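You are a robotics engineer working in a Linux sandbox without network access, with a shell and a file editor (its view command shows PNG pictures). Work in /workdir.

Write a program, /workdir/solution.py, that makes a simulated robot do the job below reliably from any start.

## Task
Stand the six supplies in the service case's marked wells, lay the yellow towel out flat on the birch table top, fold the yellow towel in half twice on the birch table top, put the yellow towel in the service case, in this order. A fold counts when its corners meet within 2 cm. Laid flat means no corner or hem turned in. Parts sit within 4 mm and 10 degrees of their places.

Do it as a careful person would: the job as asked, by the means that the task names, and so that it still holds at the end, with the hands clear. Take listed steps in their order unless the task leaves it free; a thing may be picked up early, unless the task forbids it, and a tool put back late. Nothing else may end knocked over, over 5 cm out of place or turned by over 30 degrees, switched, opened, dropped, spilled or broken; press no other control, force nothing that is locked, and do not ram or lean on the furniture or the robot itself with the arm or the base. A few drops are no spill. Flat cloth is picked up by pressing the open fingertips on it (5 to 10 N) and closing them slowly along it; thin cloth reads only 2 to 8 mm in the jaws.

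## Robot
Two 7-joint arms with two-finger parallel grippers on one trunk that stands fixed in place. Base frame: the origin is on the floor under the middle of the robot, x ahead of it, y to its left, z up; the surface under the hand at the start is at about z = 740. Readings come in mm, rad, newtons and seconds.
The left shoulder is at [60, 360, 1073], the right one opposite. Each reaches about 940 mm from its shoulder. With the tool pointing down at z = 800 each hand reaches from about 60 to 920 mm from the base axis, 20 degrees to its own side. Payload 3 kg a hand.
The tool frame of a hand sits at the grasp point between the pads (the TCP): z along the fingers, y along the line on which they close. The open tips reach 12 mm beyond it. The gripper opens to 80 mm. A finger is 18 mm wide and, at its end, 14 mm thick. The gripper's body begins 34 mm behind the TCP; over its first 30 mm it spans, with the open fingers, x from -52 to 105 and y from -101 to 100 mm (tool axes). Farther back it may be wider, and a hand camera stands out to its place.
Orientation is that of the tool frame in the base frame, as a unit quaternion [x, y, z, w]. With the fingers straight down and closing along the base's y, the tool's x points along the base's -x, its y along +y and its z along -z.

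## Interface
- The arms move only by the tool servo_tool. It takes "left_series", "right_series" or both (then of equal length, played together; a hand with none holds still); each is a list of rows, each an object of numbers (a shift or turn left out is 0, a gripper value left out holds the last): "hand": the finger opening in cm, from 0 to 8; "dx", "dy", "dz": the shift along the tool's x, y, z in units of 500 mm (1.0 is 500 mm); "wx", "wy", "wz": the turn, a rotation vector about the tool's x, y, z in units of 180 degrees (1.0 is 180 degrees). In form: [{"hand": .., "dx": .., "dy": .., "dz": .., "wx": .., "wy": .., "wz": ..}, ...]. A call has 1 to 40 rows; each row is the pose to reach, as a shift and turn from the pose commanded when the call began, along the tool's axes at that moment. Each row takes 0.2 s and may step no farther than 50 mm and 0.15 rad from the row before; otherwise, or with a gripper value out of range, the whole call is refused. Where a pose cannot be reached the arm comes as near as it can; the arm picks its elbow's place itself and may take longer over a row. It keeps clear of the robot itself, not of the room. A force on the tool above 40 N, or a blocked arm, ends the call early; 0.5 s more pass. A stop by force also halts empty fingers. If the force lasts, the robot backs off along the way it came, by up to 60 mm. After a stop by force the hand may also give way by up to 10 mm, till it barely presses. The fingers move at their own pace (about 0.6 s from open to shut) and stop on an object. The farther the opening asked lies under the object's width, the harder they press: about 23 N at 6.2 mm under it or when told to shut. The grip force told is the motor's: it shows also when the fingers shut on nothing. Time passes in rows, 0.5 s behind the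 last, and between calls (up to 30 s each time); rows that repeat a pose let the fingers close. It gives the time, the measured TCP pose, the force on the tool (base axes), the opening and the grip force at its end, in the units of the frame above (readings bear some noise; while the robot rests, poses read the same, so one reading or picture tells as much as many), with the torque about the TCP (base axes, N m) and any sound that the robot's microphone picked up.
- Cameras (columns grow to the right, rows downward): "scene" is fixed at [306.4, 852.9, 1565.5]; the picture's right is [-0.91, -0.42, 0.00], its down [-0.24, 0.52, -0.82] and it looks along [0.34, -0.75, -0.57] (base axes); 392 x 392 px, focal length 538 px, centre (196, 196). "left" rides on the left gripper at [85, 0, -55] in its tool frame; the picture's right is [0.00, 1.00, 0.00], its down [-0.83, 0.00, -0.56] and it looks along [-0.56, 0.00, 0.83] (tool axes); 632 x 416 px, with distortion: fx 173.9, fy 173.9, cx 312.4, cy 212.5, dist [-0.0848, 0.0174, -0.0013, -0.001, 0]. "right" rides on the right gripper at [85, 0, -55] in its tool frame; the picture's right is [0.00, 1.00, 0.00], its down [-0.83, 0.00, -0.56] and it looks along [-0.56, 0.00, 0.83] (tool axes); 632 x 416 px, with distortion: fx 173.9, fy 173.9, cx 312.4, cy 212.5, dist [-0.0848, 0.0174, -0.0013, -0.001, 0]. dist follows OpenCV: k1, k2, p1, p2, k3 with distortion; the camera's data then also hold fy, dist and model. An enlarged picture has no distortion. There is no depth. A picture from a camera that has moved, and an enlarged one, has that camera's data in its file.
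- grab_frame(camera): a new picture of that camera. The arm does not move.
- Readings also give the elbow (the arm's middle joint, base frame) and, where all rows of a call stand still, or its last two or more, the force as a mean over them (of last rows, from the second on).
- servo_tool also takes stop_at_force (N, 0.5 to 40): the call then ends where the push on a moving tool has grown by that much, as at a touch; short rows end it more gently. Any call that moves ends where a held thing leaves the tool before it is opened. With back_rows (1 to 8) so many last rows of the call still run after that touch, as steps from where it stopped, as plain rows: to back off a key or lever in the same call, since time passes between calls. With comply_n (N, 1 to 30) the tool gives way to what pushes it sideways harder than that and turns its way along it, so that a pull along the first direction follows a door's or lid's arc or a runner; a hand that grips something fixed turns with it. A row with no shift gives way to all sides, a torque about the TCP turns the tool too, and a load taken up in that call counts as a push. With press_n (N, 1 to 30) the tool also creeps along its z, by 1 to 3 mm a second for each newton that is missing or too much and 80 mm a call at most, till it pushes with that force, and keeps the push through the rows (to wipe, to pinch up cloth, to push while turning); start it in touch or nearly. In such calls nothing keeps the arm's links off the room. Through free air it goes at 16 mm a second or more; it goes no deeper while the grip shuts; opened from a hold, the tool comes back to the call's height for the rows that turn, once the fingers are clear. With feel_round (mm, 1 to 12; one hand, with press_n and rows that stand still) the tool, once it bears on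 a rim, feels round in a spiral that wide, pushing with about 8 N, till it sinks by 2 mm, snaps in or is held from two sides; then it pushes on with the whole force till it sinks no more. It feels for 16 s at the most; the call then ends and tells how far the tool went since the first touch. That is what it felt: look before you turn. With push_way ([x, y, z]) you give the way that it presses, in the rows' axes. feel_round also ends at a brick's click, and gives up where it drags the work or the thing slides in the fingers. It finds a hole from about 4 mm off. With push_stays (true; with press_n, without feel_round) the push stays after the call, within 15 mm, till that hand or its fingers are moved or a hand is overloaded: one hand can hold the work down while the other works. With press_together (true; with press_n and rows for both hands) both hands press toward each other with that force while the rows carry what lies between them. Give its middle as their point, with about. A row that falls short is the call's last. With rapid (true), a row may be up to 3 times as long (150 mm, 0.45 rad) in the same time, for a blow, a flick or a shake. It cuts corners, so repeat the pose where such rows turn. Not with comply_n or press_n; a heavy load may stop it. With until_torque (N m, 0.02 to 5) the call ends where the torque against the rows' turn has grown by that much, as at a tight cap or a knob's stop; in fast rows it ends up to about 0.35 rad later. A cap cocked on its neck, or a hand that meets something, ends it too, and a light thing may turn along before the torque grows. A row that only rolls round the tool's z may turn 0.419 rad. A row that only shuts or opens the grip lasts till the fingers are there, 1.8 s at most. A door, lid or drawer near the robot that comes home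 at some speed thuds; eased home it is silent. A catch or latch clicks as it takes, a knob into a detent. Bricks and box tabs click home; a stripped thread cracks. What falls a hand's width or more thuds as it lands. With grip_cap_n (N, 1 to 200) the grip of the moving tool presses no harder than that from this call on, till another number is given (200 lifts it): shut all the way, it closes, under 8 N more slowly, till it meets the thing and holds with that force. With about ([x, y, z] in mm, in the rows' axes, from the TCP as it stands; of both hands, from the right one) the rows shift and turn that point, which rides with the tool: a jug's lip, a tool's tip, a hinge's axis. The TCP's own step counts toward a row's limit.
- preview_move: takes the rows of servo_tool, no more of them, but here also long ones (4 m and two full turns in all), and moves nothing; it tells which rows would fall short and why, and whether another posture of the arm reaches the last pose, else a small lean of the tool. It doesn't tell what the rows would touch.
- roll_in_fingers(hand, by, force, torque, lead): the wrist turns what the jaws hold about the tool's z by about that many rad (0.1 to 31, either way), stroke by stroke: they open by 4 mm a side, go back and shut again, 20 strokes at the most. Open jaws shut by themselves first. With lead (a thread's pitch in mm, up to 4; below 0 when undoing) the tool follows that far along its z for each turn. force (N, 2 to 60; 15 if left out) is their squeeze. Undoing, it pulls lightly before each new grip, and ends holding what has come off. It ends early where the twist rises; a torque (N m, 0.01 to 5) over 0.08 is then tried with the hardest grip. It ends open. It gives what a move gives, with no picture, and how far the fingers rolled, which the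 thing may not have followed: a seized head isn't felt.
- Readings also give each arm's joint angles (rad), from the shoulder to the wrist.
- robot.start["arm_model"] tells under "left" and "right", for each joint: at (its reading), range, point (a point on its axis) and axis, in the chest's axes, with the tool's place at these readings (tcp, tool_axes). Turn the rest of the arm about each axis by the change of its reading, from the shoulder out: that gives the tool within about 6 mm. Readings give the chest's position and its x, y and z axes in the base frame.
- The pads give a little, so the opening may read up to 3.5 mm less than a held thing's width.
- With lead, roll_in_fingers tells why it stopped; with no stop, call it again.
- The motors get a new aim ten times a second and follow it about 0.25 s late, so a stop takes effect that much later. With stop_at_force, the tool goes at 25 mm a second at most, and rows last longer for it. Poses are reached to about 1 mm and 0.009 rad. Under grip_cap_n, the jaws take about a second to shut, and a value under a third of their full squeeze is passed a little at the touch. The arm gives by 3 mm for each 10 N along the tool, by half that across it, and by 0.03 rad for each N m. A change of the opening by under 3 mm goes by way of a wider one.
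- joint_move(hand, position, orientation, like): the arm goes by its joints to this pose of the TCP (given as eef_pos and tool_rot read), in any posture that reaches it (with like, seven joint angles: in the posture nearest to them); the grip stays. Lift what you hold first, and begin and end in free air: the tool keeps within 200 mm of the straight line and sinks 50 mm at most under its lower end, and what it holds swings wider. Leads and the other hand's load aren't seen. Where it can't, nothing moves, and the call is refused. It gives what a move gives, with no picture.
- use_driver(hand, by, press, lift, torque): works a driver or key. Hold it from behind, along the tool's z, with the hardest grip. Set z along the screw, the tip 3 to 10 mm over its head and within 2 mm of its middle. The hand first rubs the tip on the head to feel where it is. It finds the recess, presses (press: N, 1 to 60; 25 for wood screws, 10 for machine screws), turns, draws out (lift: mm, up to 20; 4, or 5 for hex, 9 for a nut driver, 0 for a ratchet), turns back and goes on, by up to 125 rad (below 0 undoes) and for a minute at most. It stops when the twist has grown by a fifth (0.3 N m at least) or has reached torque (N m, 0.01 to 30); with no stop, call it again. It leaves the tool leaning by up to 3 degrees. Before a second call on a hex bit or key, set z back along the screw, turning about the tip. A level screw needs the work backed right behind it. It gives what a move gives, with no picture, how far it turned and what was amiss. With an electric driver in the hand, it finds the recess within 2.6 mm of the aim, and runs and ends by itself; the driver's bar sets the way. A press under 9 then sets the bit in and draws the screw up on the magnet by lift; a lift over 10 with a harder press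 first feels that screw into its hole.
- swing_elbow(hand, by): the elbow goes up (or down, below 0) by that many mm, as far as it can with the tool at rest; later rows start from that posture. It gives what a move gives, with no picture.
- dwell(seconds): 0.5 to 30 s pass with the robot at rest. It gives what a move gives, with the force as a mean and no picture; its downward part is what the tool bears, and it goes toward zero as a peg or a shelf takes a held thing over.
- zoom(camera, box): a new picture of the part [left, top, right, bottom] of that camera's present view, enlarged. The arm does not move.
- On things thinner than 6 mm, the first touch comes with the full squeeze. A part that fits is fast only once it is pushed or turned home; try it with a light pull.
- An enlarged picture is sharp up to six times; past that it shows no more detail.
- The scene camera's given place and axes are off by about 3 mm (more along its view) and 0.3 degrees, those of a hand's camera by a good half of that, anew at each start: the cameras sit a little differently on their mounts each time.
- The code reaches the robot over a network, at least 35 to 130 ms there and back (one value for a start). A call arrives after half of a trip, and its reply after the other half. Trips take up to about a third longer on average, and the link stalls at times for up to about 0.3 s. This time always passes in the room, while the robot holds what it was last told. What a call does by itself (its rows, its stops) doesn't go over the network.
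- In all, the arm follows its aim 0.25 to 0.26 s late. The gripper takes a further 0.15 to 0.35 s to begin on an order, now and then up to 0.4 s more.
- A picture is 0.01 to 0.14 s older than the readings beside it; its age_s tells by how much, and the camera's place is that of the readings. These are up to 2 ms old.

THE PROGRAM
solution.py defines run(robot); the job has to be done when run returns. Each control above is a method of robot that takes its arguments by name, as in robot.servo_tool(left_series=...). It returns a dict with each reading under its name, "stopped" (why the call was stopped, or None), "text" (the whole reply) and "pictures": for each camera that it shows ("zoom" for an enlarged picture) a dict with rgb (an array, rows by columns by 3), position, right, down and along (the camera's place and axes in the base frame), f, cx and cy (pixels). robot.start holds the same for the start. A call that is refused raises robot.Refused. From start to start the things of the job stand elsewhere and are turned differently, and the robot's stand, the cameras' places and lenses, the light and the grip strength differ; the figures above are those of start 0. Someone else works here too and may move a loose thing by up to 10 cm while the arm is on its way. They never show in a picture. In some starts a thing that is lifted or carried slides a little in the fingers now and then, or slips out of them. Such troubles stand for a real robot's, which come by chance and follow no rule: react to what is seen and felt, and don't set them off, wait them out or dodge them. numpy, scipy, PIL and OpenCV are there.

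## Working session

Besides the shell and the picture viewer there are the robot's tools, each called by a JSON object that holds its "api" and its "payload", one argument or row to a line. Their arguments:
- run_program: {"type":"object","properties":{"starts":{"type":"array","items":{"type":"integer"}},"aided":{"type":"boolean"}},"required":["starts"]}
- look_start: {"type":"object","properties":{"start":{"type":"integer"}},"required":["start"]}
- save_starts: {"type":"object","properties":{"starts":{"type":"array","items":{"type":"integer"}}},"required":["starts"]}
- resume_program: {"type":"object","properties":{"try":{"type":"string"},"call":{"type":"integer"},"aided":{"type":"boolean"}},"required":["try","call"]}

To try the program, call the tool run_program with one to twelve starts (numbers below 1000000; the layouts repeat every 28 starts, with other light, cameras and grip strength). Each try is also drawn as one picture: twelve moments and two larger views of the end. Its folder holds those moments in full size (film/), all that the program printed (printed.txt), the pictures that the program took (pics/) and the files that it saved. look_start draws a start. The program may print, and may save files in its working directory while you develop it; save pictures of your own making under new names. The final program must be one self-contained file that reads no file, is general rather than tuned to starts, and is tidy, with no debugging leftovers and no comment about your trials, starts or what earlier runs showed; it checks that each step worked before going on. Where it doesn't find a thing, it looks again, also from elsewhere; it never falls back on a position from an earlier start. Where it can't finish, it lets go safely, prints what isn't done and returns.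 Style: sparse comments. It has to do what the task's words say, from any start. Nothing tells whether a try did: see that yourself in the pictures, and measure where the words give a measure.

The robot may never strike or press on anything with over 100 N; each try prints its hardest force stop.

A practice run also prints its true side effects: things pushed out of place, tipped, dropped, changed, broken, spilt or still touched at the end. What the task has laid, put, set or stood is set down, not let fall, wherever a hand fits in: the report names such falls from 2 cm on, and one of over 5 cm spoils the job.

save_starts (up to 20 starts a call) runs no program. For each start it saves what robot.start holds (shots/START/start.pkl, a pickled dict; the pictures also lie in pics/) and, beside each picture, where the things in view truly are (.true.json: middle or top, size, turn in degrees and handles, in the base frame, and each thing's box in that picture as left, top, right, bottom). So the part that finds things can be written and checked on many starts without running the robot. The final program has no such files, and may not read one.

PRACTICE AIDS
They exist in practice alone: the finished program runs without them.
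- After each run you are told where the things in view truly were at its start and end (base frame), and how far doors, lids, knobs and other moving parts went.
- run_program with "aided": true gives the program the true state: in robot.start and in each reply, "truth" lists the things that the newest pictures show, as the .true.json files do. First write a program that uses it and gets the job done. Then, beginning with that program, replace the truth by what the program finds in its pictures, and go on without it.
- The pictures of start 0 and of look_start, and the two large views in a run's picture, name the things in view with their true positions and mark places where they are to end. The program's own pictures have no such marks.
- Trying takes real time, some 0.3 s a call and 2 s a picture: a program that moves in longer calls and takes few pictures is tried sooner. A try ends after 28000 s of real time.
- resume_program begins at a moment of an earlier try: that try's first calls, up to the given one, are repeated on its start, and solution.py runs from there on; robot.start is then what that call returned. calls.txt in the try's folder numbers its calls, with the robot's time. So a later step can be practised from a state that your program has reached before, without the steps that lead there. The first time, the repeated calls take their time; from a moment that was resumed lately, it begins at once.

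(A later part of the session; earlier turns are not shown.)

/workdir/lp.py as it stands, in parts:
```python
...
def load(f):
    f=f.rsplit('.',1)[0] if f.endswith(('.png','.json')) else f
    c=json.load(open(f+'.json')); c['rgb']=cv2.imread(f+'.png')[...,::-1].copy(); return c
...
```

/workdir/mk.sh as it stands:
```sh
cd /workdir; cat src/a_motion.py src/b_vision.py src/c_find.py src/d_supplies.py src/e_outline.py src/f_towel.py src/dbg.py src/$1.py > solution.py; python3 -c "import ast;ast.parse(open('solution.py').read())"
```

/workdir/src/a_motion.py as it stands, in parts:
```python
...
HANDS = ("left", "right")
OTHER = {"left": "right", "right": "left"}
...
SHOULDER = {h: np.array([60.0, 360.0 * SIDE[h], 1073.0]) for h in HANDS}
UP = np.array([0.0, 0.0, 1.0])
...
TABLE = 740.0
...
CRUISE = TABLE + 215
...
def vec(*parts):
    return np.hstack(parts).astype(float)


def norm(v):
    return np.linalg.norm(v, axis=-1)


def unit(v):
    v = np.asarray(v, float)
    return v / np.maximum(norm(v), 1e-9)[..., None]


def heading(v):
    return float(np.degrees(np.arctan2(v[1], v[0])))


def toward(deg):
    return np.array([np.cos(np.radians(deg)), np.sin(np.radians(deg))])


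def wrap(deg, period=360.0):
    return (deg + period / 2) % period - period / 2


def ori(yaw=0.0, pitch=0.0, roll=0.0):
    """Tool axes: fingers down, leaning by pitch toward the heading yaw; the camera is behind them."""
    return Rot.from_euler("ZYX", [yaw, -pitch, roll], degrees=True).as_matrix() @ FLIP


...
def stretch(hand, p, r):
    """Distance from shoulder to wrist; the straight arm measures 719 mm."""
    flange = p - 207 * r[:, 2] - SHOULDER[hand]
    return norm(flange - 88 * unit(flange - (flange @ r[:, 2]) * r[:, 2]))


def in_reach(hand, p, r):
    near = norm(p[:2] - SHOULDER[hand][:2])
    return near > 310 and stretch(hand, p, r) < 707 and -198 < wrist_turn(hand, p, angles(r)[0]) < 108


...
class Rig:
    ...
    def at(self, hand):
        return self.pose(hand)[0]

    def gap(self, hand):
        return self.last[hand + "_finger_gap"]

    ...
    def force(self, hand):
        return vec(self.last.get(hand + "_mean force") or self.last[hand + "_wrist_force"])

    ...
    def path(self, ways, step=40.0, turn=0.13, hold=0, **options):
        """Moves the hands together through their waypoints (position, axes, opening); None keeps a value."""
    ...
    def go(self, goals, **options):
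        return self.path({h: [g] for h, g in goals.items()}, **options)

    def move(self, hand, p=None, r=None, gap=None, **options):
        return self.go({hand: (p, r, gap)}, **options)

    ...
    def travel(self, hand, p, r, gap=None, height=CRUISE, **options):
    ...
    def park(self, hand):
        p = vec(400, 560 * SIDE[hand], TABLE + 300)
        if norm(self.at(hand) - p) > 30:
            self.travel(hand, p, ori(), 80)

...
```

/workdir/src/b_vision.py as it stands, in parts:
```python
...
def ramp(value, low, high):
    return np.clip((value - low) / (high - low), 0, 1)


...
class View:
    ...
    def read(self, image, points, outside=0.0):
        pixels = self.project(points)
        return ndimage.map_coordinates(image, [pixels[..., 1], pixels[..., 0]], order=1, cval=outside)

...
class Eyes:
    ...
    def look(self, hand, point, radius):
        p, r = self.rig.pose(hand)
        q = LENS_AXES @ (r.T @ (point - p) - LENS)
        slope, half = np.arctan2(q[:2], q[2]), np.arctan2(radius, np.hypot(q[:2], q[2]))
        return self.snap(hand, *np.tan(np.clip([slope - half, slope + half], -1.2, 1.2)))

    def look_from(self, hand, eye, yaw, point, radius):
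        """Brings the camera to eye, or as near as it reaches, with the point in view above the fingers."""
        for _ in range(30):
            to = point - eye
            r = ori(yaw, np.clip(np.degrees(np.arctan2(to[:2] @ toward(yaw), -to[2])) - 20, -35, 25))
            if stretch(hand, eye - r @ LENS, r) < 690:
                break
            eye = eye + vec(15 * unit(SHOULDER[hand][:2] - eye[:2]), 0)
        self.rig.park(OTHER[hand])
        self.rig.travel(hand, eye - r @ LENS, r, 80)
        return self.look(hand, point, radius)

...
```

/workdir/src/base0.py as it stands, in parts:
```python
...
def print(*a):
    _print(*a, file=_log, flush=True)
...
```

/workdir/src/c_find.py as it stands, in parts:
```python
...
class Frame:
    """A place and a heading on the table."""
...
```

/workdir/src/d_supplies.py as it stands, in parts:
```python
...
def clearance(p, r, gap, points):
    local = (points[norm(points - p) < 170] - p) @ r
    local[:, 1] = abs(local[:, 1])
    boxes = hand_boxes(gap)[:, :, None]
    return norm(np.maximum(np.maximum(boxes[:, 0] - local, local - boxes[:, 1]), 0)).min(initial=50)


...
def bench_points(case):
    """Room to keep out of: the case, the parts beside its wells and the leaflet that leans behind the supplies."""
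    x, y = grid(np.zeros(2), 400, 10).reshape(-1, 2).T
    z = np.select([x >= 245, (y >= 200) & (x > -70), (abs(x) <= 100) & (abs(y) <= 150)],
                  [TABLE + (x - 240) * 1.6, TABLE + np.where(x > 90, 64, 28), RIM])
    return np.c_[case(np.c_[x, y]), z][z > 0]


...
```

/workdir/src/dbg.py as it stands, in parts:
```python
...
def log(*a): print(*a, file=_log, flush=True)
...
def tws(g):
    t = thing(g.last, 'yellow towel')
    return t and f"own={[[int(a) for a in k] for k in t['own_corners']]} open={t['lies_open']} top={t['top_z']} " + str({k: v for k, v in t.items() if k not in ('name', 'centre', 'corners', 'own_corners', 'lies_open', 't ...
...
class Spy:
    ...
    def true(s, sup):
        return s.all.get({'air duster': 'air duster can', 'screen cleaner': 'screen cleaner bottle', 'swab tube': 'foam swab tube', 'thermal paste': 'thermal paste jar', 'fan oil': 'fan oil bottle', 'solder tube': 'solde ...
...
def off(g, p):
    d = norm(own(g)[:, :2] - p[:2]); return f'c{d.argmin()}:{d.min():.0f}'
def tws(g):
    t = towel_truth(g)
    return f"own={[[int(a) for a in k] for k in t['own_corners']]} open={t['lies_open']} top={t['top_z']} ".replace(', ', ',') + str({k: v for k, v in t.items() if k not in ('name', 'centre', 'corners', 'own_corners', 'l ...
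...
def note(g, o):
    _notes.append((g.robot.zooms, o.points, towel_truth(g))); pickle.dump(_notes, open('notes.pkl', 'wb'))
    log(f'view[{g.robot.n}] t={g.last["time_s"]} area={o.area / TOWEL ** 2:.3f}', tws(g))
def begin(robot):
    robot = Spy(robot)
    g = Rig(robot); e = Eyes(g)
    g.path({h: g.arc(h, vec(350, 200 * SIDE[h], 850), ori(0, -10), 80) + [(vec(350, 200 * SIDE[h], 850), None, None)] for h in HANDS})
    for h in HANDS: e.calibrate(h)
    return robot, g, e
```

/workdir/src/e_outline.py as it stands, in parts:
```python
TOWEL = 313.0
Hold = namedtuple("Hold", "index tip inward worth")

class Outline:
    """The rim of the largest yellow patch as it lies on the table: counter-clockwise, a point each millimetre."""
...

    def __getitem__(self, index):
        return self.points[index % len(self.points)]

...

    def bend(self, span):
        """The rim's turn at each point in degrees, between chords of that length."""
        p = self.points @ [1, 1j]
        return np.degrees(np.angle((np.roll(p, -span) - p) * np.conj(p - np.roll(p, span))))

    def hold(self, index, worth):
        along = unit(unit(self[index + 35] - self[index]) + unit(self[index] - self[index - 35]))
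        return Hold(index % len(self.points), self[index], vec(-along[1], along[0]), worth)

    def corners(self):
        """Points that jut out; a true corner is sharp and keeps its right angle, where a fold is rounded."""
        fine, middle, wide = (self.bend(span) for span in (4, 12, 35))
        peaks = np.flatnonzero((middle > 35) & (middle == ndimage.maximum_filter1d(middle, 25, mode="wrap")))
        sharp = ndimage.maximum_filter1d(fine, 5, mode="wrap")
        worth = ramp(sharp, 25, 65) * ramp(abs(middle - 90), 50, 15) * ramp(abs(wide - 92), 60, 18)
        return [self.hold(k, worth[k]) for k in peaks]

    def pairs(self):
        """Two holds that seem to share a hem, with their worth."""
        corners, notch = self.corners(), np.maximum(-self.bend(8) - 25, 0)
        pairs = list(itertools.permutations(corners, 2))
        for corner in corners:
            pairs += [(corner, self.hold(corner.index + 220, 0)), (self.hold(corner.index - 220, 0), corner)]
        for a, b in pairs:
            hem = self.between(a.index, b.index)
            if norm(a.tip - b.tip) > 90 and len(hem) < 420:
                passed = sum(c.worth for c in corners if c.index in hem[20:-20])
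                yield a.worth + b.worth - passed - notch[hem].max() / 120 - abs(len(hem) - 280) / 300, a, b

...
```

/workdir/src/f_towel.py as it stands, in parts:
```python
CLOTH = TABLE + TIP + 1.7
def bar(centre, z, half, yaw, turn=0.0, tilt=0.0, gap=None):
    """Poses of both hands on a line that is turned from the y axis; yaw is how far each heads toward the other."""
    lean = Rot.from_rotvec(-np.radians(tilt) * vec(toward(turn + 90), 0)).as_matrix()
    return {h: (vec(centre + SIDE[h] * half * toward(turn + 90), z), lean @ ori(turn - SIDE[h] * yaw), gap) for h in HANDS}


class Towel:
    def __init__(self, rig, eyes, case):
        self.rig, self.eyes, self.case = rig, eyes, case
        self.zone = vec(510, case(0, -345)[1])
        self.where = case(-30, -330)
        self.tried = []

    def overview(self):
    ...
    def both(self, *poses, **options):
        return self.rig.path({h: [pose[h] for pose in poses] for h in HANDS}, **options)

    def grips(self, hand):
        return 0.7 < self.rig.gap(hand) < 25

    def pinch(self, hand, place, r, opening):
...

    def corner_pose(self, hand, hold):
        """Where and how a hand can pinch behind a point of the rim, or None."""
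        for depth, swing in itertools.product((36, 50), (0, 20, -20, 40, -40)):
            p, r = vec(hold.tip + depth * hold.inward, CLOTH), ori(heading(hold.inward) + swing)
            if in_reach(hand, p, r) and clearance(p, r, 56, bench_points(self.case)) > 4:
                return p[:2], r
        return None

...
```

```bash
cd /workdir; cat runs/043*/log.txt | sed 's/hand out of reach, approached as far as the arm can//' | cut -c1-200
```

```text
calib left [0.12 2.19 2.88] [0.02 0.01]
calib right [-0.9  -1.91 -4.94] [0.03 0.  ]
-105 -25
   [(2, 398), (1, 304)] [ 0.5 -0.9  0.   2.8  0.2  1.7 -1.9]
   [(2, 349), (2, 230)] [ 0.5 -0.8  0.   3.   0.2  1.4 -1.9]
   [(2, 416), (1, 310)] [ 0.4 -0.3 -0.1  2.7  0.1  0.9 -2.1]
-105 -40
   [(1, 416), (2, 329)] [ 0.4 -0.7 -0.   2.7  0.3  1.8 -2. ]
   [(2, 376), (1, 269)] [ 0.4 -0.6  0.   2.8  0.3  1.5 -2. ]
   [(2, 437), (1, 337)] [ 0.4 -0.2 -0.   2.6  0.1  1.  -2.1]
-205 -25
   [(1, 468), (2, 292)] [ 0.2 -1.  -0.1  2.8  0.   1.8 -2.2]
   [(2, 428), (2, 210)] [-0.2 -1.   0.4  3.   0.3  1.5 -2.5]
   [(3, 487), (2, 291)] [-0.4 -0.4  0.5  2.8  0.3  0.9 -2.5]
-205 -40
   [(1, 483), (1, 320)] [-0.4 -0.9  0.4  2.7  0.2  2.  -2.6]
   [(2, 450), (2, 253)] [-0.3 -0.7  0.5  2.9  0.2  1.6 -2.5]
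   [(1, 506), (0, 320)] [-0.5 -0.3  0.6  2.7  0.2  1.1 -2.4]
-305 -25
   [(2, 547), (2, 295)] [-0.6 -1.   0.2  2.8 -0.   1.8 -2.8]
   [(2, 514), (3, 216)] [-0.5 -0.9  0.3  3.   0.   1.4 -2.8]
   [(1, 566), (2, 296)] [-0.6 -0.3  0.4  2.8  0.1  0.9 -2.6]
-305 -40
   [(1, 560), (2, 322)] [-0.6 -0.8  0.3  2.7 -0.1  1.9 -2.8]
   [(2, 533), (2, 258)] [-0.6 -0.7  0.3  2.9 -0.   1.5 -2.7]
   [(2, 582), (2, 325)] [-0.6 -0.2  0.4  2.7  0.   1.  -2.6]
-405 -25
   [(1, 632), (2, 316)] [-0.8 -0.8  0.1  2.7 -0.2  1.6 -3. ]
   [(2, 604), (1, 248)] [-0.8 -0.7  0.1  2.9 -0.2  1.3 -2.9]
   [(1, 650), (2, 326)] [-0.7 -0.2  0.2  2.7 -0.1  0.9 -2.8]
-405 -40
   [(3, 643), (1, 340)] [-0.7 -0.7  0.2  2.6 -0.3  1.7 -2.9]
   [(1, 620), (1, 285)] [-0.7 -0.5  0.2  2.8 -0.3  1.4 -2.8]
   [(2, 664), (3, 353)] [-0.6 -0.2  0.2  2.6 -0.1  1.  -2.7]
```

```bash
cd /workdir && python3 - <<'EOF'
s=open('src/a_motion.py').read()
s=s.replace("""    near = norm(p[:2] - SHOULDER[hand][:2])
    return near > 310 and stretch(hand, p, r) < 707 and""","""    near = norm(p[:2] - SHOULDER[hand][:2])
    return near > 270 and 215 < stretch(hand, p, r) < 707 and""")
open('src/a_motion.py','w').write(s)
s=open('src/b_vision.py').read()
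s=s.replace("def look_from(self, hand, eye, yaw, point, radius):","def look_from(self, hand, eye, yaw, point, radius, alone=True):")
s=s.replace("        self.rig.park(OTHER[hand])\n        self.rig.travel(hand, eye","        if alone:\n            self.rig.park(OTHER[hand])\n        self.rig.travel(hand, eye")
open('src/b_vision.py','w').write(s)
s=open('src/e_outline.py').read()
s=s[:s.index("    def __getitem__")]+'''    def bend(self, span):
        """The rim's turn at each point in degrees, between chords of that length."""
        p = self.points @ [1, 1j]
        return np.degrees(np.angle((np.roll(p, -span) - p) * np.conj(p - np.roll(p, span))))

    def corners(self):
        """Points that jut out; a true corner is sharp and keeps its right angle, where a fold is rounded."""
        fine, middle, wide = (self.bend(span) for span in (4, 12, 35))
        peaks = np.flatnonzero((middle > 20) & (middle == ndimage.maximum_filter1d(middle, 25, mode="wrap")))
        sharp = ndimage.maximum_filter1d(fine, 5, mode="wrap")
        worth = ramp(sharp, 25, 65) * ramp(abs(middle - 90), 50, 15) * ramp(abs(wide - 92), 60, 18)
        along = unit(np.roll(self.points, -35, 0) - np.roll(self.points, 35, 0))
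        return [Hold(self.points[k], vec(-along[k, 1], along[k, 0]), worth[k]) for k in peaks]

    def farthest(self, outward):
        reach = self.points @ outward
        return Hold(self.points[reach > reach.max() - 1.5].mean(0) + 0.7 * outward, -outward, 1.0)

    def turn(self):
        """The heading of the tightest box, within 45 degrees of the x axis."""
        return wrap(cv2.minAreaRect(np.float32(self.points))[2], 90)

    def quad(self):
        """The corners: far left, near left, near right, far right."""
        return [self.farthest(toward(self.turn() + 45 + 90 * k)) for k in range(4)]


'''
s=s.replace('"index tip inward worth"','"tip inward worth"')
open('src/e_outline.py','w').write(s)
s=open('src/f_towel.py').read()
s=s[:s.index("    def corner_pose")]+'''    def fits(self, hand, p, r, gap):
        return in_reach(hand, p, r) and clearance(p, r, gap, bench_points(self.case)) > 3

    def corner_pose(self, hand, hold):
        """Where and how a hand can pinch behind a point of the rim, or None."""
        for depth, swing, lean in itertools.product((36, 46, 58), (0, 20, -20, 40, -40), (0, 10, -10)):
            p, r = vec(hold.tip + depth * hold.inward, CLOTH), ori(heading(hold.inward) + swing, lean)
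            if self.fits(hand, p, r, 56):
                return p[:2], r
        return None

    def take(self, hand, hold):
        """Looks at a corner again from close by and pinches it."""
        for _ in range(2):
            pose = self.corner_pose(hand, hold)
            if not pose:
                break
            self.rig.travel(hand, vec(pose[0], CLOTH + 150), pose[1], 80)
            outline = Outline(self.eyes.look(hand, vec(hold.tip, TABLE), 130))
            outline.points = outline.points[norm(outline.points - hold.tip) < 75]
            if len(outline.points) < 20:
                break
            hold = outline.farthest(-hold.inward)
            log('  seen', hold.tip.round(), off(self.rig, hold.tip))
            pose = self.corner_pose(hand, hold)
            if pose and self.pinch(hand, *pose, 56):
                return True
        return False

    def release(self, opening):
        rig = self.rig
        low = [h for h in HANDS if rig.at(h)[2] < CLOTH + 120]
        if low:
            rig.go({h: (None, None, opening) for h in low}, hold=1)
            rig.go({h: (rig.aim[h][0] + 50 * UP, None, None) for h in low}, step=20)

    def best_hold(self, hand, outline, outward, allowed=lambda hold: True):
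        holds = [c for c in outline.corners() if allowed(c) and self.corner_pose(hand, c)]
        return max(holds, key=lambda c: c.worth + c.tip @ outward / 60 - c.inward @ outward, default=None)

    def take_heap(self, outline):
        """The left hand draws a corner out of the heap, and the right one takes the next that shows."""
        rig = self.rig
        hold = self.best_hold("left", outline, toward(125), lambda c: c.inward @ toward(125) < 0)
        if not hold:
            hold = self.best_hold("right", outline, unit(self.zone - [80, -60] - outline.middle))
            if hold and self.take("right", hold):
                rig.path({"right": [(vec(rig.at("right")[:2], CLOTH + 70), None, None),
                                    (vec(self.zone - [100, -60], CLOTH + 20), None, None)]}, step=20)
            return False
        rig.park("right")
        if not self.take("left", hold):
            return False
        station = self.zone + [-130, 150]
        rig.path({"left": [(vec(rig.at("left")[:2], CLOTH + 110), None, None), (vec(station, CLOTH + 15), ori(-50), None)]}, step=20)
        spot = station + [110, -190]
        outline = Outline(self.eyes.look_from("right", vec(spot - [0, 90], TABLE + 380), 0, vec(spot, TABLE), 230, alone=False))
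        note(rig, outline)
        hold = self.best_hold("right", outline, toward(-125), lambda c: norm(c.tip - station) > 170 and c.tip[1] < station[1] - 80)
        return bool(hold) and self.grips("left") and self.take("right", hold)

    def take_hem(self, outline, way):
        """Both hands take the corners of the near hem (way -1) or the far one (1)."""
        quad = outline.quad()
        return self.take("right", quad[2 + (way > 0)]) and self.take("left", quad[way < 0])

    def lay(self, way):
        """Lifts the towel, draws the held hem taut and trails it toward the robot (-1) or in over the table's edge (1)."""
        rig = self.rig
        line = rig.at("left") - rig.at("right")
        centre, half, turn = (rig.at("left") + rig.at("right"))[:2] / 2, min(norm(line) / 2, 112), wrap(heading(line) - 90)
        yaw, top = 90 + 30 * way, CLOTH + 320
        rig.go({h: (vec(rig.at(h)[:2], CLOTH + 90), None, None) for h in HANDS}, step=20)
        self.both(*[bar(centre + t * (self.zone - centre), top, half, yaw, (1 - t) * turn) for t in (0, 0.5, 1)], step=30, hold=3)
        self.both(bar(self.zone, top, 150, yaw), step=1.5, stop_at_force=3)
        half = norm(rig.at("left") - rig.at("right")) / 2 - 3
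        log(' taut', round(2 * half + 6), rig.force('left'), rig.gap('left'), rig.gap('right'), tws(rig))

        def farthest(limit, z, tilt):
            poses = (bar(vec(x, self.zone[1]), z, half, yaw, 0, tilt) for x in np.arange(limit, 300, -10))
            return next((pose["left"][0][0] for pose in poses if all(in_reach(h, *pose[h][:2]) for h in HANDS)), limit)

        if way < 0:
            course = [(farthest(780, top, 30), top, 30), (392, CLOTH + 14, 0), (380, CLOTH, 0)]
        else:
            edge, end = self.case(-375, 0)[0], farthest(650, CLOTH, 0)
            course = [(edge - 32, top, -35), (edge - 32, top - 130, -35), (edge + 130, top - 150, -25),
                      (end - 12, CLOTH + 14, 0), (end, CLOTH, 0)]
        poses = [bar(vec(x, self.zone[1]), z, half, yaw, 0, tilt) for x, z, tilt in course]
        self.both(poses[0], step=20, hold=4)
        self.both(*poses[1:], step=18)
        rig.go({h: (None, None, None) for h in HANDS}, hold=3, press_n=3)
        rig.go({h: (None, None, 60) for h in HANDS}, press_n=3)
        self.where = vec(course[-1][0] - 130 * way, self.zone[1])

    def smooth(self, start, end):
        """Sweeps the fingertips outward just above one layer, which turns out a curled corner or hem."""
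        rig, out = self.rig, unit(end - start)
        for short, hand, flip in itertools.product(range(0, 60, 8), HANDS[::-1], (0, 180)):
            ends, r = [vec(p, CLOTH + 1.3) for p in (start, end - short * out)], ori(wrap(heading(out), 180) + flip)
            if all(self.fits(hand, p, r, 12) for p in ends):
                rig.park(OTHER[hand])
                rig.travel(hand, ends[0] + 20 * UP, r, 12, height=CLOTH + 90 if rig.at(hand)[2] < CLOTH + 100 else CRUISE)
                rig.move(hand, ends[0], r, step=10)
                rig.path({hand: [(ends[1], r, None), (ends[1] + 25 * UP, r, None)]}, step=8)
                return

    def spread(self):
        way = -1
        for k in range(3):
            outline = self.overview()
            if outline.area < 0.5 * TOWEL ** 2:
                way, taken = -1, self.take_heap(outline)
            else:
                for hold in outline.quad()[::3 if k < 2 else 1]:
                    self.smooth(hold.tip + 70 * hold.inward, hold.tip - 35 * hold.inward)
                outline = self.overview()
                if k == 2: return
                way, taken = -way, self.take_hem(outline, -way)
            if taken:
                self.lay(way)
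            self.release(60)
        self.overview()


'''
s=s.replace("        self.tried = []\n","")
open('src/f_towel.py','w').write(s)
EOF
cat > src/e11.py <<'EOF'
def run(robot):
    robot, g, e = begin(robot)
    T = Towel(g, e, Frame(case_truth(robot), 0))
    guarded(T.spread)
EOF
cat >> src/dbg.py <<'EOF'
def case_truth(robot):
    t = [t for t in robot.start['truth'] if t['name'] == 'service case']
    return next((u['centre'] for u in t if 'centre' in u), None) or vec(t[0]['top'])[:2] + [0, 43]
def guarded(f, *a):
    import traceback
    try: return f(*a)
    except Exception: log(traceback.format_exc()[-500:])
EOF
sh mk.sh e11; python3 -c "
import json;d=json.load(open('shots/0/pics/000_scene.true.json'));print([t for t in d if t['name']=='service case'])"
```

```text
Traceback (most recent call last):
  File "<string>", line 2, in <module>
    import json;d=json.load(open('shots/0/pics/000_scene.true.json'));print([t for t in d if t['name']=='service case'])
                                                                                             ~^^^^^^^^
TypeError: string indices must be integers, not 'str'
```

```bash
cd /workdir; tail -12 src/dbg.py; tail -5 solution.py; python3 -c "
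import json
for s in range(18):
    d=json.load(open(f'shots/{s}/pics/000_scene.true.json'));d=d.get('things',d)
    print(s,[{k:v for k,v in t.items() if k in('centre','top')} for t in d if t['name']=='service case'])"; ls runs | tail -2
```

```text
    robot = Spy(robot)
    g = Rig(robot); e = Eyes(g)
    g.path({h: g.arc(h, vec(350, 200 * SIDE[h], 850), ori(0, -10), 80) + [(vec(350, 200 * SIDE[h], 850), None, None)] for h in HANDS})
    for h in HANDS: e.calibrate(h)
    return robot, g, e
def case_truth(robot):
    t = [t for t in robot.start['truth'] if t['name'] == 'service case']
    return next((u['centre'] for u in t if 'centre' in u), None) or vec(t[0]['top'])[:2] + [0, 43]
def guarded(f, *a):
    import traceback
    try: return f(*a)
    except Exception: log(traceback.format_exc()[-500:])
    except Exception: log(traceback.format_exc()[-500:])
def run(robot):
    robot, g, e = begin(robot)
    T = Towel(g, e, Frame(case_truth(robot), 0))
    guarded(T.spread)
0 [{'top': [671.0, 47.0, 747.0]}]
1 [{'top': [621.0, -103.0, 747.0]}, {'centre': [621.0, -60.0, 756.0]}]
2 [{'top': [621.0, 97.0, 747.0]}, {'centre': [621.0, 140.0, 756.0]}]
3 [{'top': [621.0, 147.0, 747.0]}, {'centre': [621.0, 190.0, 756.0]}]
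4 [{'top': [621.0, 47.0, 747.0]}, {'centre': [621.0, 90.0, 756.0]}]
5 [{'top': [621.0, 97.0, 747.0]}, {'centre': [621.0, 140.0, 756.0]}]
6 [{'top': [621.0, 97.0, 747.0]}, {'centre': [621.0, 140.0, 756.0]}]
7 [{'top': [621.0, -103.0, 747.0]}, {'centre': [621.0, -60.0, 756.0]}]
8 [{'top': [621.0, -3.0, 747.0]}]
9 [{'top': [621.0, -3.0, 747.0]}, {'centre': [621.0, 40.0, 756.0]}]
10 [{'top': [621.0, 147.0, 747.0]}, {'centre': [621.0, 190.0, 756.0]}]
11 [{'top': [621.0, 97.0, 747.0]}, {'centre': [621.0, 140.0, 756.0]}]
12 [{'top': [621.0, 97.0, 747.0]}, {'centre': [621.0, 140.0, 756.0]}]
13 [{'top': [621.0, 97.0, 747.0]}, {'centre': [621.0, 140.0, 756.0]}]
14 [{'top': [621.0, 197.0, 747.0]}]
15 [{'top': [621.0, 97.0, 747.0]}]
16 [{'top': [621.0, 97.0, 747.0]}, {'centre': [621.0, 140.0, 756.0]}]
17 [{'top': [621.0, -3.0, 747.0]}, {'centre': [621.0, 40.0, 756.0]}]
042_start5
043_start1
```

{"api": "run_program", "payload": {
  "starts": [0,1,2,3,4,5],
  "aided": true
}}

```text
start 0: the program ran to its end; ended at 177 s after 82 calls; force stops 0; side effects: none; picture: runs/044_start0/film.png
truly, at the start (base frame, mm): air duster can middle [828.0, 158.0, 789.0], turned -57.0 degrees; screen cleaner bottle middle [848.0, -76.0, 781.0], turned 119.0 degrees; foam swab tube middle [849.0, 237.0, 782.0], turned -38.0 degrees; thermal paste jar middle [776.0, -109.0, 763.0], turned -56.0 degrees; fan oil bottle middle [833.0, -10.0, 773.0], turned 117.0 degrees; solder coil tube middle [869.0, 47.0, 776.0], turned 113.0 degrees; yellow towel middle [671.0, -217.0, 762.0], its own corners [[778.0, -180.0, 751.0], [730.0, -235.0, 741.0], [642.0, -309.0, 751.0], [615.0, -114.0, 741.0]], 19% lying open; birch table top top [711.0, 15.0, 740.0], turned 90.0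 degrees; service case top [671.0, 47.0, 747.0], turned 90.0 degrees; tube amplifier chassis middle [691.0, 565.0, 799.0], turned -90.0 degrees; preamp tube middle [699.0, 777.0, 782.0], turned -10.0 degrees; blue t-shirt middle [556.0, -604.0, 781.0], its own corners (two of the hem, then the upper outer ends) [[420.0, -560.0, 742.0], [556.0, -586.0, 741.0], [470.0, -680.0, 743.0], [486.0, -525.0, 741.0]], the middle of its top edge [695.0, -612.0, 749.0], 13% lying open
truly, at the end (base frame, mm): air duster can middle [828.0, 158.0, 789.0], turned -57.0 degrees; screen cleaner bottle middle [848.0, -76.0, 781.0], turned 119.0 degrees; foam swab tube middle [849.0, 237.0, 782.0], turned -38.0 degrees; thermal paste jar middle [776.0, -109.0, 763.0], turned -56.0 degrees; fan oil bottle middle [833.0, -10.0, 773.0], turned 117.0 degrees; solder coil tube middle [869.0, 47.0, 776.0], turned 113.0 degrees; yellow towel middle [664.0, -293.0, 743.0], its own corners [[817.0, -246.0, 744.0], [778.0, -412.0, 743.0], [515.0, -445.0, 745.0], [504.0, -217.0, 742.0]], 77% lying open; birch table top top [711.0, 15.0, 740.0], turned 90.0 degrees; service case top [671.0, 47.0, 747.0], turned 90.0 degrees; tube amplifier chassis middle [691.0, 565.0, 799.0], turned -90.0 degrees; amplifier knob middle [621.0, 365.0, 749.0], turned -130.0 degrees; blue t-shirt middle [556.0, -604.0, 781.0], its own corners (two of the hem, then the upper outer ends) [[420.0, -560.0, 742.0], [556.0, -586.0, 741.0], [470.0, -680.0, 743.0], [486.0, -525.0, 741.0]], the middle of its top edge [695.0, -612.0, 749.0], 13% lying open; amplifier knob middle [621.0, 305.0, 749.0], turned -65.0 degrees; amplifier knob middle [677.0, 365.0, 749.0], turned -30.0 degrees

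start 1: the program ran to its end; ended at 65 s after 29 calls; force stops 0; side effects: call towel is still touched; picture: runs/044_start1/film.png
truly, at the start (base frame, mm): air duster can middle [819.0, 12.0, 789.0], turned -53.0 degrees; screen cleaner bottle middle [790.0, -180.0, 781.0], turned 74.0 degrees; foam swab tube middle [765.0, 86.0, 782.0], turned -42.0 degrees; thermal paste jar middle [769.0, -75.0, 763.0], turned 136.0 degrees; fan oil bottle middle [810.0, -236.0, 773.0], turned -70.0 degrees; solder coil tube middle [829.0, -76.0, 776.0], turned -100.0 degrees; yellow towel middle [598.0, -334.0, 763.0], its own corners [[678.0, -277.0, 741.0], [652.0, -369.0, 741.0], [542.0, -382.0, 756.0], [547.0, -207.0, 741.0]], 22% lying open; birch table top top [661.0, -135.0, 740.0], turned 90.0 degrees; service case top [621.0, -103.0, 747.0], turned 90.0 degrees; service case middle [621.0, -60.0, 756.0], turned -90.0 degrees; amplifier knob middle [571.0, 155.0, 749.0], turned -65.0 degrees; amplifier knob middle [627.0, 155.0, 749.0], turned -110.0 degrees; fuse cap middle [683.0, 155.0, 753.0], turned -90.0 degrees; amplifier knob middle [571.0, 215.0, 749.0], turned -130.0 degrees; tube shield middle [739.0, 155.0, 771.0], turned -90.0 degrees; amplifier knob middle [627.0, 215.0, 749.0], turned -30.0 degrees
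truly, at the end (base frame, mm): air duster can middle [819.0, 12.0, 789.0], turned -53.0 degrees; screen cleaner bottle middle [790.0, -180.0, 781.0], turned 74.0 degrees; foam swab tube middle [765.0, 86.0, 782.0], turned -42.0 degrees; thermal paste jar middle [769.0, -75.0, 763.0], turned 136.0 degrees; fan oil bottle middle [810.0, -236.0, 773.0], turned -70.0 degrees; solder coil tube middle [829.0, -76.0, 776.0], turned -100.0 degrees; yellow towel middle [509.0, -352.0, 856.0], its own corners [[603.0, -338.0, 741.0], [579.0, -445.0, 861.0], [472.0, -398.0, 904.0], [390.0, -219.0, 871.0]], 25% lying open; birch table top top [661.0, -135.0, 740.0], turned 90.0 degrees; service case top [621.0, -103.0, 747.0], turned 90.0 degrees; service case middle [621.0, -60.0, 756.0], turned -90.0 degrees; blue t-shirt middle [506.0, -754.0, 781.0], its own corners (two of the hem, then the upper outer ends) [[370.0, -710.0, 742.0], [506.0, -736.0, 741.0], [420.0, -830.0, 743.0], [436.0, -675.0, 741.0]], the middle of its top edge [645.0, -762.0, 749.0], 13% lying open

start 2: the program ran to its end; ended at 228 s after 101 calls; force stops 0; side effects: none; picture: runs/044_start2/film.png
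truly, at the start (base frame, mm): air duster can middle [805.0, 205.0, 789.0], turned -64.0 degrees; screen cleaner bottle middle [754.0, 69.0, 781.0], turned 169.0 degrees; foam swab tube middle [799.0, 270.0, 782.0], turned -26.0 degrees; thermal paste jar middle [711.0, -44.0, 763.0], turned -108.0 degrees; fan oil bottle middle [814.0, 135.0, 773.0], turned -86.0 degrees; solder coil tube middle [792.0, 16.0, 776.0], turned -65.0 degrees; yellow towel middle [572.0, -133.0, 759.0], its own corners [[688.0, -130.0, 744.0], [641.0, -169.0, 741.0], [538.0, -218.0, 741.0], [514.0, -4.0, 741.0]], 29% lying open; birch table top top [661.0, 65.0, 740.0], turned 90.0 degrees; service case top [621.0, 97.0, 747.0], turned 90.0 degrees; tube shield middle [739.0, 355.0, 771.0], turned -90.0 degrees; service case middle [621.0, 140.0, 756.0], turned -90.0 degrees; fuse cap middle [683.0, 355.0, 753.0], turned -90.0 degrees; amplifier knob middle [627.0, 355.0, 749.0], turned -110.0 degrees; amplifier knob middle [571.0, 355.0, 749.0], turned -65.0 degrees; tube shield middle [795.0, 355.0, 771.0], turned -90.0 degrees; amplifier knob middle [627.0, 415.0, 749.0], turned -30.0 degrees
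truly, at the end (base frame, mm): air duster can middle [805.0, 205.0, 789.0], turned -64.0 degrees; screen cleaner bottle middle [754.0, 69.0, 781.0], turned 169.0 degrees; foam swab tube middle [799.0, 270.0, 782.0], turned -26.0 degrees; thermal paste jar middle [714.0, -40.0, 763.0], turned -109.0 degrees; fan oil bottle middle [814.0, 135.0, 773.0], turned -86.0 degrees; solder coil tube middle [792.0, 16.0, 776.0], turned -65.0 degrees; yellow towel middle [595.0, -274.0, 743.0], its own corners [[736.0, -112.0, 746.0], [739.0, -404.0, 762.0], [455.0, -438.0, 748.0], [432.0, -128.0, 742.0]], 92% lying open; birch table top top [661.0, 65.0, 740.0], turned 90.0 degrees; service case top [621.0, 97.0, 747.0], turned 90.0 degrees; tube amplifier chassis middle [641.0, 615.0, 799.0], turned -90.0 degrees; amplifier knob middle [571.0, 415.0, 749.0], turned -130.0 degrees; amplifier knob middle [571.0, 355.0, 749.0], turned -65.0 degrees; amplifier knob middle [627.0, 415.0, 749.0], turned -30.0 degrees; blue t-shirt middle [506.0, -554.0, 781.0], its own corners (two of the hem, then the upper outer ends) [[370.0, -510.0, 742.0], [506.0, -536.0, 741.0], [420.0, -630.0, 743.0], [436.0, -475.0, 741.0]], the middle of its top edge [645.0, -562.0, 749.0], 13% lying open; amplifier knob middle [627.0, 355.0, 749.0], turned -110.0 degrees; amplifier knob middle [683.0, 415.0, 749.0], turned -80.0 degrees

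start 3: the program ran to its end; ended at 244 s after 100 calls; force stops 0; side effects: none; picture: runs/044_start3/film.png
truly, at the start (base frame, mm): air duster can middle [809.0, 240.0, 789.0], turned -155.0 degrees; screen cleaner bottle middle [820.0, 2.0, 781.0], turned 170.0 degrees; foam swab tube middle [793.0, 318.0, 782.0], turned -17.0 degrees; thermal paste jar middle [778.0, 113.0, 763.0], turned -98.0 degrees; fan oil bottle middle [739.0, -26.0, 773.0], turned 1.0 degrees; solder coil tube middle [786.0, 182.0, 776.0], turned 40.0 degrees; yellow towel middle [585.0, -127.0, 759.0], its own corners [[707.0, -152.0, 744.0], [634.0, -182.0, 741.0], [528.0, -202.0, 742.0], [582.0, 13.0, 741.0]], 31% lying open; birch table top top [661.0, 115.0, 740.0], turned 90.0 degrees; service case top [621.0, 147.0, 747.0], turned 90.0 degrees; service case middle [621.0, 190.0, 756.0], turned -90.0 degrees; amplifier knob middle [571.0, 405.0, 749.0], turned -65.0 degrees; amplifier knob middle [627.0, 405.0, 749.0], turned -110.0 degrees; blue t-shirt middle [506.0, -504.0, 781.0], its own corners (two of the hem, then the upper outer ends) [[370.0, -460.0, 742.0], [506.0, -486.0, 741.0], [420.0, -580.0, 743.0], [436.0, -425.0, 741.0]], the middle of its top edge [645.0, -512.0, 749.0], 13% lying open; amplifier knob middle [571.0, 465.0, 749.0], turned -130.0 degrees; fuse cap middle [683.0, 405.0, 753.0], turned -90.0 degrees; amplifier knob middle [627.0, 465.0, 749.0], turned -30.0 degrees
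truly, at the end (base frame, mm): air duster can middle [809.0, 240.0, 789.0], turned -155.0 degrees; screen cleaner bottle middle [820.0, 2.0, 781.0], turned 170.0 degrees; foam swab tube middle [793.0, 318.0, 782.0], turned -17.0 degrees; thermal paste jar middle [778.0, 113.0, 763.0], turned -98.0 degrees; fan oil bottle middle [756.0, -4.0, 752.0], turned -30.0 degrees; solder coil tube middle [786.0, 182.0, 776.0], turned 40.0 degrees; yellow towel middle [655.0, -246.0, 746.0], its own corners [[687.0, -39.0, 741.0], [697.0, -288.0, 741.0], [588.0, -415.0, 742.0], [458.0, -232.0, 744.0]], 67% lying open; birch table top top [661.0, 115.0, 740.0], turned 90.0 degrees; service case top [621.0, 147.0, 747.0], turned 90.0 degrees; amplifier knob middle [571.0, 465.0, 749.0], turned -130.0 degrees; amplifier knob middle [571.0, 405.0, 749.0], turned -65.0 degrees; tube amplifier chassis middle [641.0, 665.0, 799.0], turned -90.0 degrees; amplifier knob middle [627.0, 465.0, 749.0], turned -30.0 degrees; amplifier knob middle [627.0, 405.0, 749.0], turned -110.0 degrees; amplifier knob middle [683.0, 465.0, 749.0], turned -80.0 degrees; blue t-shirt middle [506.0, -507.0, 781.0], its own corners (two of the hem, then the upper outer ends) [[369.0, -462.0, 742.0], [507.0, -487.0, 742.0], [420.0, -582.0, 743.0], [441.0, -437.0, 741.0]], the middle of its top edge [645.0, -512.0, 749.0], 12% lying open

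start 4: the program ran to its end; ended at 182 s after 92 calls; force stops 0; side effects: none; picture: runs/044_start4/film.png
truly, at the start (base frame, mm): air duster can middle [796.0, -143.0, 789.0], turned 12.0 degrees; screen cleaner bottle middle [811.0, 134.0, 781.0], turned -53.0 degrees; foam swab tube middle [826.0, 222.0, 782.0], turned -25.0 degrees; thermal paste jar middle [760.0, 75.0, 763.0], turned -78.0 degrees; fan oil bottle middle [777.0, 15.0, 773.0], turned 127.0 degrees; solder coil tube middle [784.0, -43.0, 776.0], turned 68.0 degrees; yellow towel middle [615.0, -237.0, 760.0], its own corners [[726.0, -203.0, 745.0], [685.0, -253.0, 741.0], [579.0, -325.0, 741.0], [537.0, -125.0, 759.0]], 25% lying open; birch table top top [661.0, 15.0, 740.0], turned 90.0 degrees; service case top [621.0, 47.0, 747.0], turned 90.0 degrees; service case middle [621.0, 90.0, 756.0], turned -90.0 degrees; tube shield middle [739.0, 305.0, 771.0], turned -90.0 degrees; fuse cap middle [683.0, 305.0, 753.0], turned -90.0 degrees; amplifier knob middle [627.0, 305.0, 749.0], turned -110.0 degrees; amplifier knob middle [571.0, 305.0, 749.0], turned -65.0 degrees; tube shield middle [795.0, 305.0, 771.0], turned -90.0 degrees; amplifier knob middle [627.0, 365.0, 749.0], turned -30.0 degrees
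truly, at the end (base frame, mm): air duster can middle [796.0, -143.0, 789.0], turned 12.0 degrees; screen cleaner bottle middle [811.0, 134.0, 781.0], turned -53.0 degrees; foam swab tube middle [826.0, 222.0, 782.0], turned -25.0 degrees; thermal paste jar middle [760.0, 75.0, 763.0], turned -78.0 degrees; fan oil bottle middle [777.0, 15.0, 773.0], turned 127.0 degrees; solder coil tube middle [784.0, -43.0, 776.0], turned 68.0 degrees; yellow towel middle [398.0, -264.0, 746.0], its own corners [[559.0, -296.0, 741.0], [313.0, -420.0, 743.0], [498.0, -318.0, 741.0], [365.0, -69.0, 759.0]], 52% lying open; birch table top top [661.0, 15.0, 740.0], turned 90.0 degrees; service case top [621.0, 47.0, 747.0], turned 90.0 degrees; tube amplifier chassis middle [641.0, 565.0, 799.0], turned -90.0 degrees; amplifier knob middle [571.0, 365.0, 749.0], turned -130.0 degrees; amplifier knob middle [627.0, 365.0, 749.0], turned -30.0 degrees; amplifier knob middle [571.0, 305.0, 749.0], turned -65.0 degrees; power tube middle [703.0, 777.0, 796.0], turned -125.0 degrees; amplifier knob middle [627.0, 305.0, 749.0], turned -110.0 degrees; amplifier knob middle [683.0, 365.0, 749.0], turned -80.0 degrees

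start 5: the program ran to its end; ended at 216 s after 95 calls; force stops 0; side effects: none; picture: runs/044_start5/film.png
truly, at the start (base frame, mm): air duster can middle [768.0, 193.0, 789.0], turned -88.0 degrees; screen cleaner bottle middle [823.0, -56.0, 781.0], turned 99.0 degrees; foam swab tube middle [828.0, 239.0, 782.0], turned -68.0 degrees; thermal paste jar middle [830.0, 113.0, 763.0], turned -44.0 degrees; fan oil bottle middle [823.0, 173.0, 773.0], turned 134.0 degrees; solder coil tube middle [769.0, -114.0, 776.0], turned -102.0 degrees; yellow towel middle [572.0, -147.0, 760.0], its own corners [[691.0, -151.0, 744.0], [638.0, -194.0, 741.0], [530.0, -226.0, 741.0], [559.0, -28.0, 741.0]], 30% lying open; birch table top top [661.0, 65.0, 740.0], turned 90.0 degrees; service case top [621.0, 97.0, 747.0], turned 90.0 degrees; amplifier knob middle [571.0, 355.0, 749.0], turned -65.0 degrees; amplifier knob middle [627.0, 355.0, 749.0], turned -110.0 degrees; amplifier knob middle [571.0, 415.0, 749.0], turned -130.0 degrees; fuse cap middle [683.0, 355.0, 753.0], turned -90.0 degrees; amplifier knob middle [627.0, 415.0, 749.0], turned -30.0 degrees; tube shield middle [739.0, 355.0, 771.0], turned -90.0 degrees; service case middle [621.0, 140.0, 756.0], turned -90.0 degrees
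truly, at the end (base frame, mm): air duster can middle [768.0, 193.0, 789.0], turned -88.0 degrees; screen cleaner bottle middle [823.0, -56.0, 781.0], turned 99.0 degrees; foam swab tube middle [828.0, 239.0, 782.0], turned -68.0 degrees; thermal paste jar middle [830.0, 113.0, 763.0], turned -44.0 degrees; fan oil bottle middle [823.0, 173.0, 773.0], turned 134.0 degrees; solder coil tube middle [769.0, -114.0, 776.0], turned -102.0 degrees; yellow towel middle [412.0, -125.0, 744.0], its own corners [[579.0, -152.0, 741.0], [362.0, -302.0, 751.0], [515.0, -140.0, 741.0], [407.0, 68.0, 742.0]], 54% lying open; birch table top top [661.0, 65.0, 740.0], turned 90.0 degrees; service case top [621.0, 97.0, 747.0], turned 90.0 degrees; tube amplifier chassis middle [641.0, 615.0, 799.0], turned -90.0 degrees; amplifier knob middle [571.0, 415.0, 749.0], turned -130.0 degrees; amplifier knob middle [571.0, 355.0, 749.0], turned -65.0 degrees; amplifier knob middle [627.0, 415.0, 749.0], turned -30.0 degrees; amplifier knob middle [627.0, 355.0, 749.0], turned -110.0 degrees; amplifier knob middle [683.0, 415.0, 749.0], turned -80.0 degrees; cartridge fuse middle [595.0, 827.0, 760.0], turned 90.0 degrees
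```

```bash
cd /workdir && W=150 sh tl.sh
```

```text
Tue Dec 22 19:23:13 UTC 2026
== runs/044_start0
view[7] t=11.6 area=0.194 own=[[778,-180,751],[730,-235,741],[642,-309,751],[615,-114,741]] open=0.19 top=813.0 
  seen [ 597. -118.] c3:19
 pinch left [ 620. -146.  754.] 2.7
view[17] t=33.2 area=0.437 own=[[628,-151,754],[630,-252,741],[455,-287,745],[380,-66,760]] open=0.44 top=791.0 
  seen [ 454. -286.] c2:1
 pinch right [ 445. -252.  754.] 2.8
 taut 193 [-0.6 -1.5 -0.7] 2.7 2.8 own=[[544,-286,861],[484,-358,855],[487,-375,1082],[528,-124,1056]] open=0.14 top=1094.0 
   [33] left hand out of reach, approached as far as the arm can: row 3 (row 3: the arm would meet the other arm; short by 15.0 mm and 0.0 rad)
view[37] t=80.5 area=0.636 own=[[602,-262,743],[590,-345,743],[360,-381,745],[368,-134,778]] open=0.63 top=778.0 
view[50] t=105.8 area=0.746 own=[[724,-256,744],[687,-382,743],[437,-422,746],[423,-193,747]] open=0.74 top=766.0 
  seen [ 720. -369.] c1:35
 pinch right [ 695. -345.  756.] 2.1
view[61] t=130.2 area=0.726 own=[[722,-264,745],[683,-389,742],[454,-430,747],[425,-199,749]] open=0.72 top=761.0 
view[82] t=176.3 area=0.784 own=[[817,-246,744],[778,-412,743],[515,-445,745],[504,-217,742]] open=0.77 top=760.0 
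== runs/044_start1
view[7] t=11.4 area=0.220 own=[[678,-277,741],[652,-369,741],[542,-382,756],[547,-207,741]] open=0.22 top=816.0 
  seen [ 549. -212.] c3:6
 pinch left [ 554. -250.  755.] 2.2
view[17] t=34.2 area=0.300 own=[[623,-231,741],[638,-366,755],[480,-354,766],[352,-222,764]] open=0.31 top=784.0 
  seen [ 561. -368.] c1:77
 pinch right [ 559. -331.  756.] 3.0
   [24] left hand out of reach, approached as far as the arm can: row 2 (row 2: the arm would meet the other arm; short by 4.0 mm and 0.0 rad)
   [25] left hand out of reach, approached as far as the arm can: row 1 (row 1: the arm would meet the other arm; short by 20.0 mm and 0.07 rad)
   [27] left hand out of reach, approached as far as the arm can: row 24 (row 24: the arm would meet the other arm; short by 4.0 mm and 0.0 rad)
   [28] left hand out of reach, approached as far as the arm can: row 1 (row 1: the arm would meet the other arm; short by 26.0 mm and 0.0 rad)
   REFUSED servo_tool row 1 steps farther than a row can; nothing moved
f.rows(h, t) for h, t in part.items()}, **options)
                ~~~~~~~~~~~~~~~~~~~~~^^^^^^^^^^^^^^^^^^^^^^^^^^^^^^^^^^^^^^^^^^^^^^^^^^^^^^^^^^^^^^^^^^^^^^^^
  File "solution.py", line 1037, in call
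    try: rep = f(**kw)
               ~^^^^^^
           ~~~~~~~~~~~~^^
Refused: row 1 steps farther than a row can; nothing moved

== runs/044_start2
view[7] t=10.3 area=0.284 own=[[688,-130,744],[641,-169,741],[538,-218,741],[514,-4,741]] open=0.29 top=802.0 
  seen [477. -20.] c3:41
 pinch left [503. -47. 754.] 3.9
view[18] t=33.5 area=0.341 own=[[614,-43,741],[612,-192,741],[420,-138,741],[372,-20,746]] open=0.35 top=794.0 
  seen [ 547. -205.] c1:66
 pinch right [ 548. -170.  754.] 2.2
 taut 249 [ 0.  -1.6 -0.1] 3.8 2.2 own=[[557,-221,870],[505,-374,1007],[470,-205,934],[507,-46,1049]] open=0.21 top=1088.0 
view[41] t=91.3 area=0.558 own=[[602,-208,741],[432,-391,755],[500,-230,741],[400,-29,750]] open=0.56 top=766.0 
view[54] t=115.6 area=0.629 own=[[604,-209,741],[408,-448,753],[501,-232,741],[381,-31,750]] open=0.63 top=766.0 
  seen [ 408. -444.] c1:4
 pinch right [ 405. -408.  754.] 2.5
  seen [ 601. -228.] c0:2
 pinch left [ 563. -235.  754.] 2.9
 taut 233 [ 0.7 -2.2 -1.4] 3.0 2.1 own=[[539,-66,1071],[524,-357,1066],[499,-359,820],[504,-72,808]] open=0.16 top=1077.0 
view[80] t=181.8 area=0.884 own=[[673,-60,744],[680,-338,760],[393,-375,747],[385,-60,741]] open=0.88 top=766.0 
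view[101] t=228.0 area=0.926 own=[[736,-112,746],[739,-404,762],[455,-438,748],[432,-128,742]] open=0.92 top=762.0 
== runs/044_start3
view[7] t=10.5 area=0.299 own=[[707,-152,744],[634,-182,741],[528,-202,742],[582,13,741]] open=0.31 top=810.0 
  seen [582.  12.] c3:1
 pinch left [565. -19. 754.] 2.2
view[18] t=35.1 area=0.439 own=[[658,4,741],[625,-197,753],[495,-181,741],[351,16,761]] open=0.47 top=799.0 
  seen [ 567. -176.] c1:62
 pinch right [ 545. -150.  754.] 2.3
 taut 300 [ 0.  -1.4 -0.1] 1.7 2.3 own=[[516,-175,840],[444,-333,1037],[472,-220,918],[502,29,1061]] open=0.21 top=1081.0 
view[39] t=88.1 area=0.591 own=[[606,-169,741],[408,-357,743],[513,-215,741],[345,6,741]] open=0.59 top=765.0 
view[52] t=113.4 area=0.580 own=[[610,-243,741],[423,-423,757],[513,-298,741],[332,-97,741]] open=0.58 top=777.0 
  seen [ 389. -425.] c1:34
 pinch right [ 378. -391.  756.] 2.4
  seen [ 598. -269.] c0:1
 pinch left [ 566. -282.  755.] 7.1
   [66] left hand out of reach, approached as far as the arm can: row 5 (row 5: the arm is stretched; short by 26.0 mm and 0.052 rad)
 taut 227 [-1.3 -4.1  0.3] 2.5 2.6 own=[[545,-127,997],[471,-374,975],[409,-329,873],[449,-229,775]] open=0.18 top=1052.0 
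view[79] t=196.8 area=0.534 own=[[669,-33,741],[610,-282,741],[496,-299,741],[391,-164,742]] open=0.54 top=785.0 
view[100] t=243.2 area=0.682 own=[[687,-39,741],[697,-288,741],[588,-415,742],[458,-232,744]] open=0.67 top=770.0 
== runs/044_start4
view[7] t=10.9 area=0.250 own=[[726,-203,745],[685,-253,741],[579,-325,741],[537,-125,759]] open=0.25 top=808.0 
  seen [ 538. -129.] c3:4
 pinch left [ 540. -165.  755.] 3.1
view[17] t=34.5 area=0.430 own=[[637,-83,741],[646,-261,742],[485,-227,741],[358,-73,764]] open=0.44 top=800.0 
  seen [ 571. -265.] c1:76
 pinch right [ 550. -236.  754.] 4.5
 taut 275 [-0.1 -0.7 -0.2] 2.9 4.3 own=[[520,-266,857],[499,-473,1036],[507,-295,908],[497,-87,1073]] open=0.18 top=1083.0 
view[38] t=84.7 area=0.526 own=[[595,-277,741],[386,-459,744],[537,-316,741],[345,-101,741]] open=0.53 top=768.0 
view[51] t=109.2 area=0.516 own=[[582,-343,741],[397,-532,741],[525,-384,741],[307,-206,741]] open=0.52 top=776.0 
  seen [ 393. -535.] c1:6
 pinch right [ 385. -500.  754.] 5.7
view[62] t=127.3 area=0.488 own=[[577,-362,741],[395,-546,742],[525,-386,741],[310,-207,749]] open=0.49 top=769.0 
  seen [ 312. -207.] c3:2
 pinch left [ 337. -235.  754.] 3.2
view[72] t=149.7 area=0.504 own=[[559,-296,741],[313,-420,743],[498,-319,741],[364,-82,780]] open=0.49 top=784.0 
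  seen [ 336. -439.] c1:30
   [76] right hand out of reach, approached as far as the arm can: row 4 (row 4: the arm would meet the robot's body; short by 23.0 mm and 0.0 rad)
   [77] right hand out of reach, approached as far as the arm can: row 4 (row 4: the arm would meet the robot's body; short by 0.0 mm and 0.0 rad)
 pinch right [ 337. -403.  821.] 0.0
  seen [ 336. -439.] c1:30
   [82] right hand out of reach, approached as far as the arm can: row 4 (row 4: the arm would meet the robot's body; short by 9.0 mm and 0.0 rad)
   [83] right hand out of reach, approached as far as the arm can: row 4 (row 4: the arm would meet the robot's body; short by 0.0 mm and 0.0 rad)
 pinch right [ 337. -403.  828.] 0.2
view[92] t=182.0 area=0.516 own=[[559,-296,741],[313,-420,743],[498,-318,741],[365,-69,759]] open=0.52 top=768.0 
== runs/044_start5
view[7] t=10.1 area=0.298 own=[[691,-151,744],[638,-194,741],[530,-226,741],[559,-28,741]] open=0.3 top=804.0 
  seen [517. -23.] c3:43
 pinch left [531. -55. 754.] 4.0
view[18] t=32.8 area=0.358 own=[[645,-62,741],[629,-198,749],[436,-162,743],[385,-38,745]] open=0.36 top=794.0 
  seen [ 567. -204.] c1:62
 pinch right [ 572. -166.  755.] 6.3
 taut 248 [-0.3 -2.8 -0.3] 4.0 3.1 own=[[552,-313,936],[512,-376,1003],[459,-192,906],[514,-67,1049]] open=0.22 top=1091.0 
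view[39] t=82.5 area=0.446 own=[[544,-303,741],[428,-389,750],[531,-192,741],[392,-43,741]] open=0.44 top=778.0 
  seen [337. -73.] c3:63
 pinch left [372. -89. 755.] 3.1
view[49] t=103.3 area=0.412 own=[[531,-257,741],[414,-345,750],[518,-153,741],[397,-33,742]] open=0.41 top=780.0 
  seen [ 361. -333.] c1:55
 pinch right [ 386. -306.  754.] 8.2
 taut 293 [-0.4 -3.5  0. ] 3.1 3.8 own=[[567,-213,867],[519,-370,1044],[507,-235,925],[527,-43,1042]] open=0.23 top=1086.0 
view[70] t=153.7 area=0.511 own=[[583,-218,741],[389,-382,748],[518,-212,741],[417,-32,741]] open=0.51 top=776.0 
view[95] t=216.0 area=0.536 own=[[579,-152,741],[362,-302,751],[515,-140,741],[407,68,742]] open=0.54 top=774.0 
```

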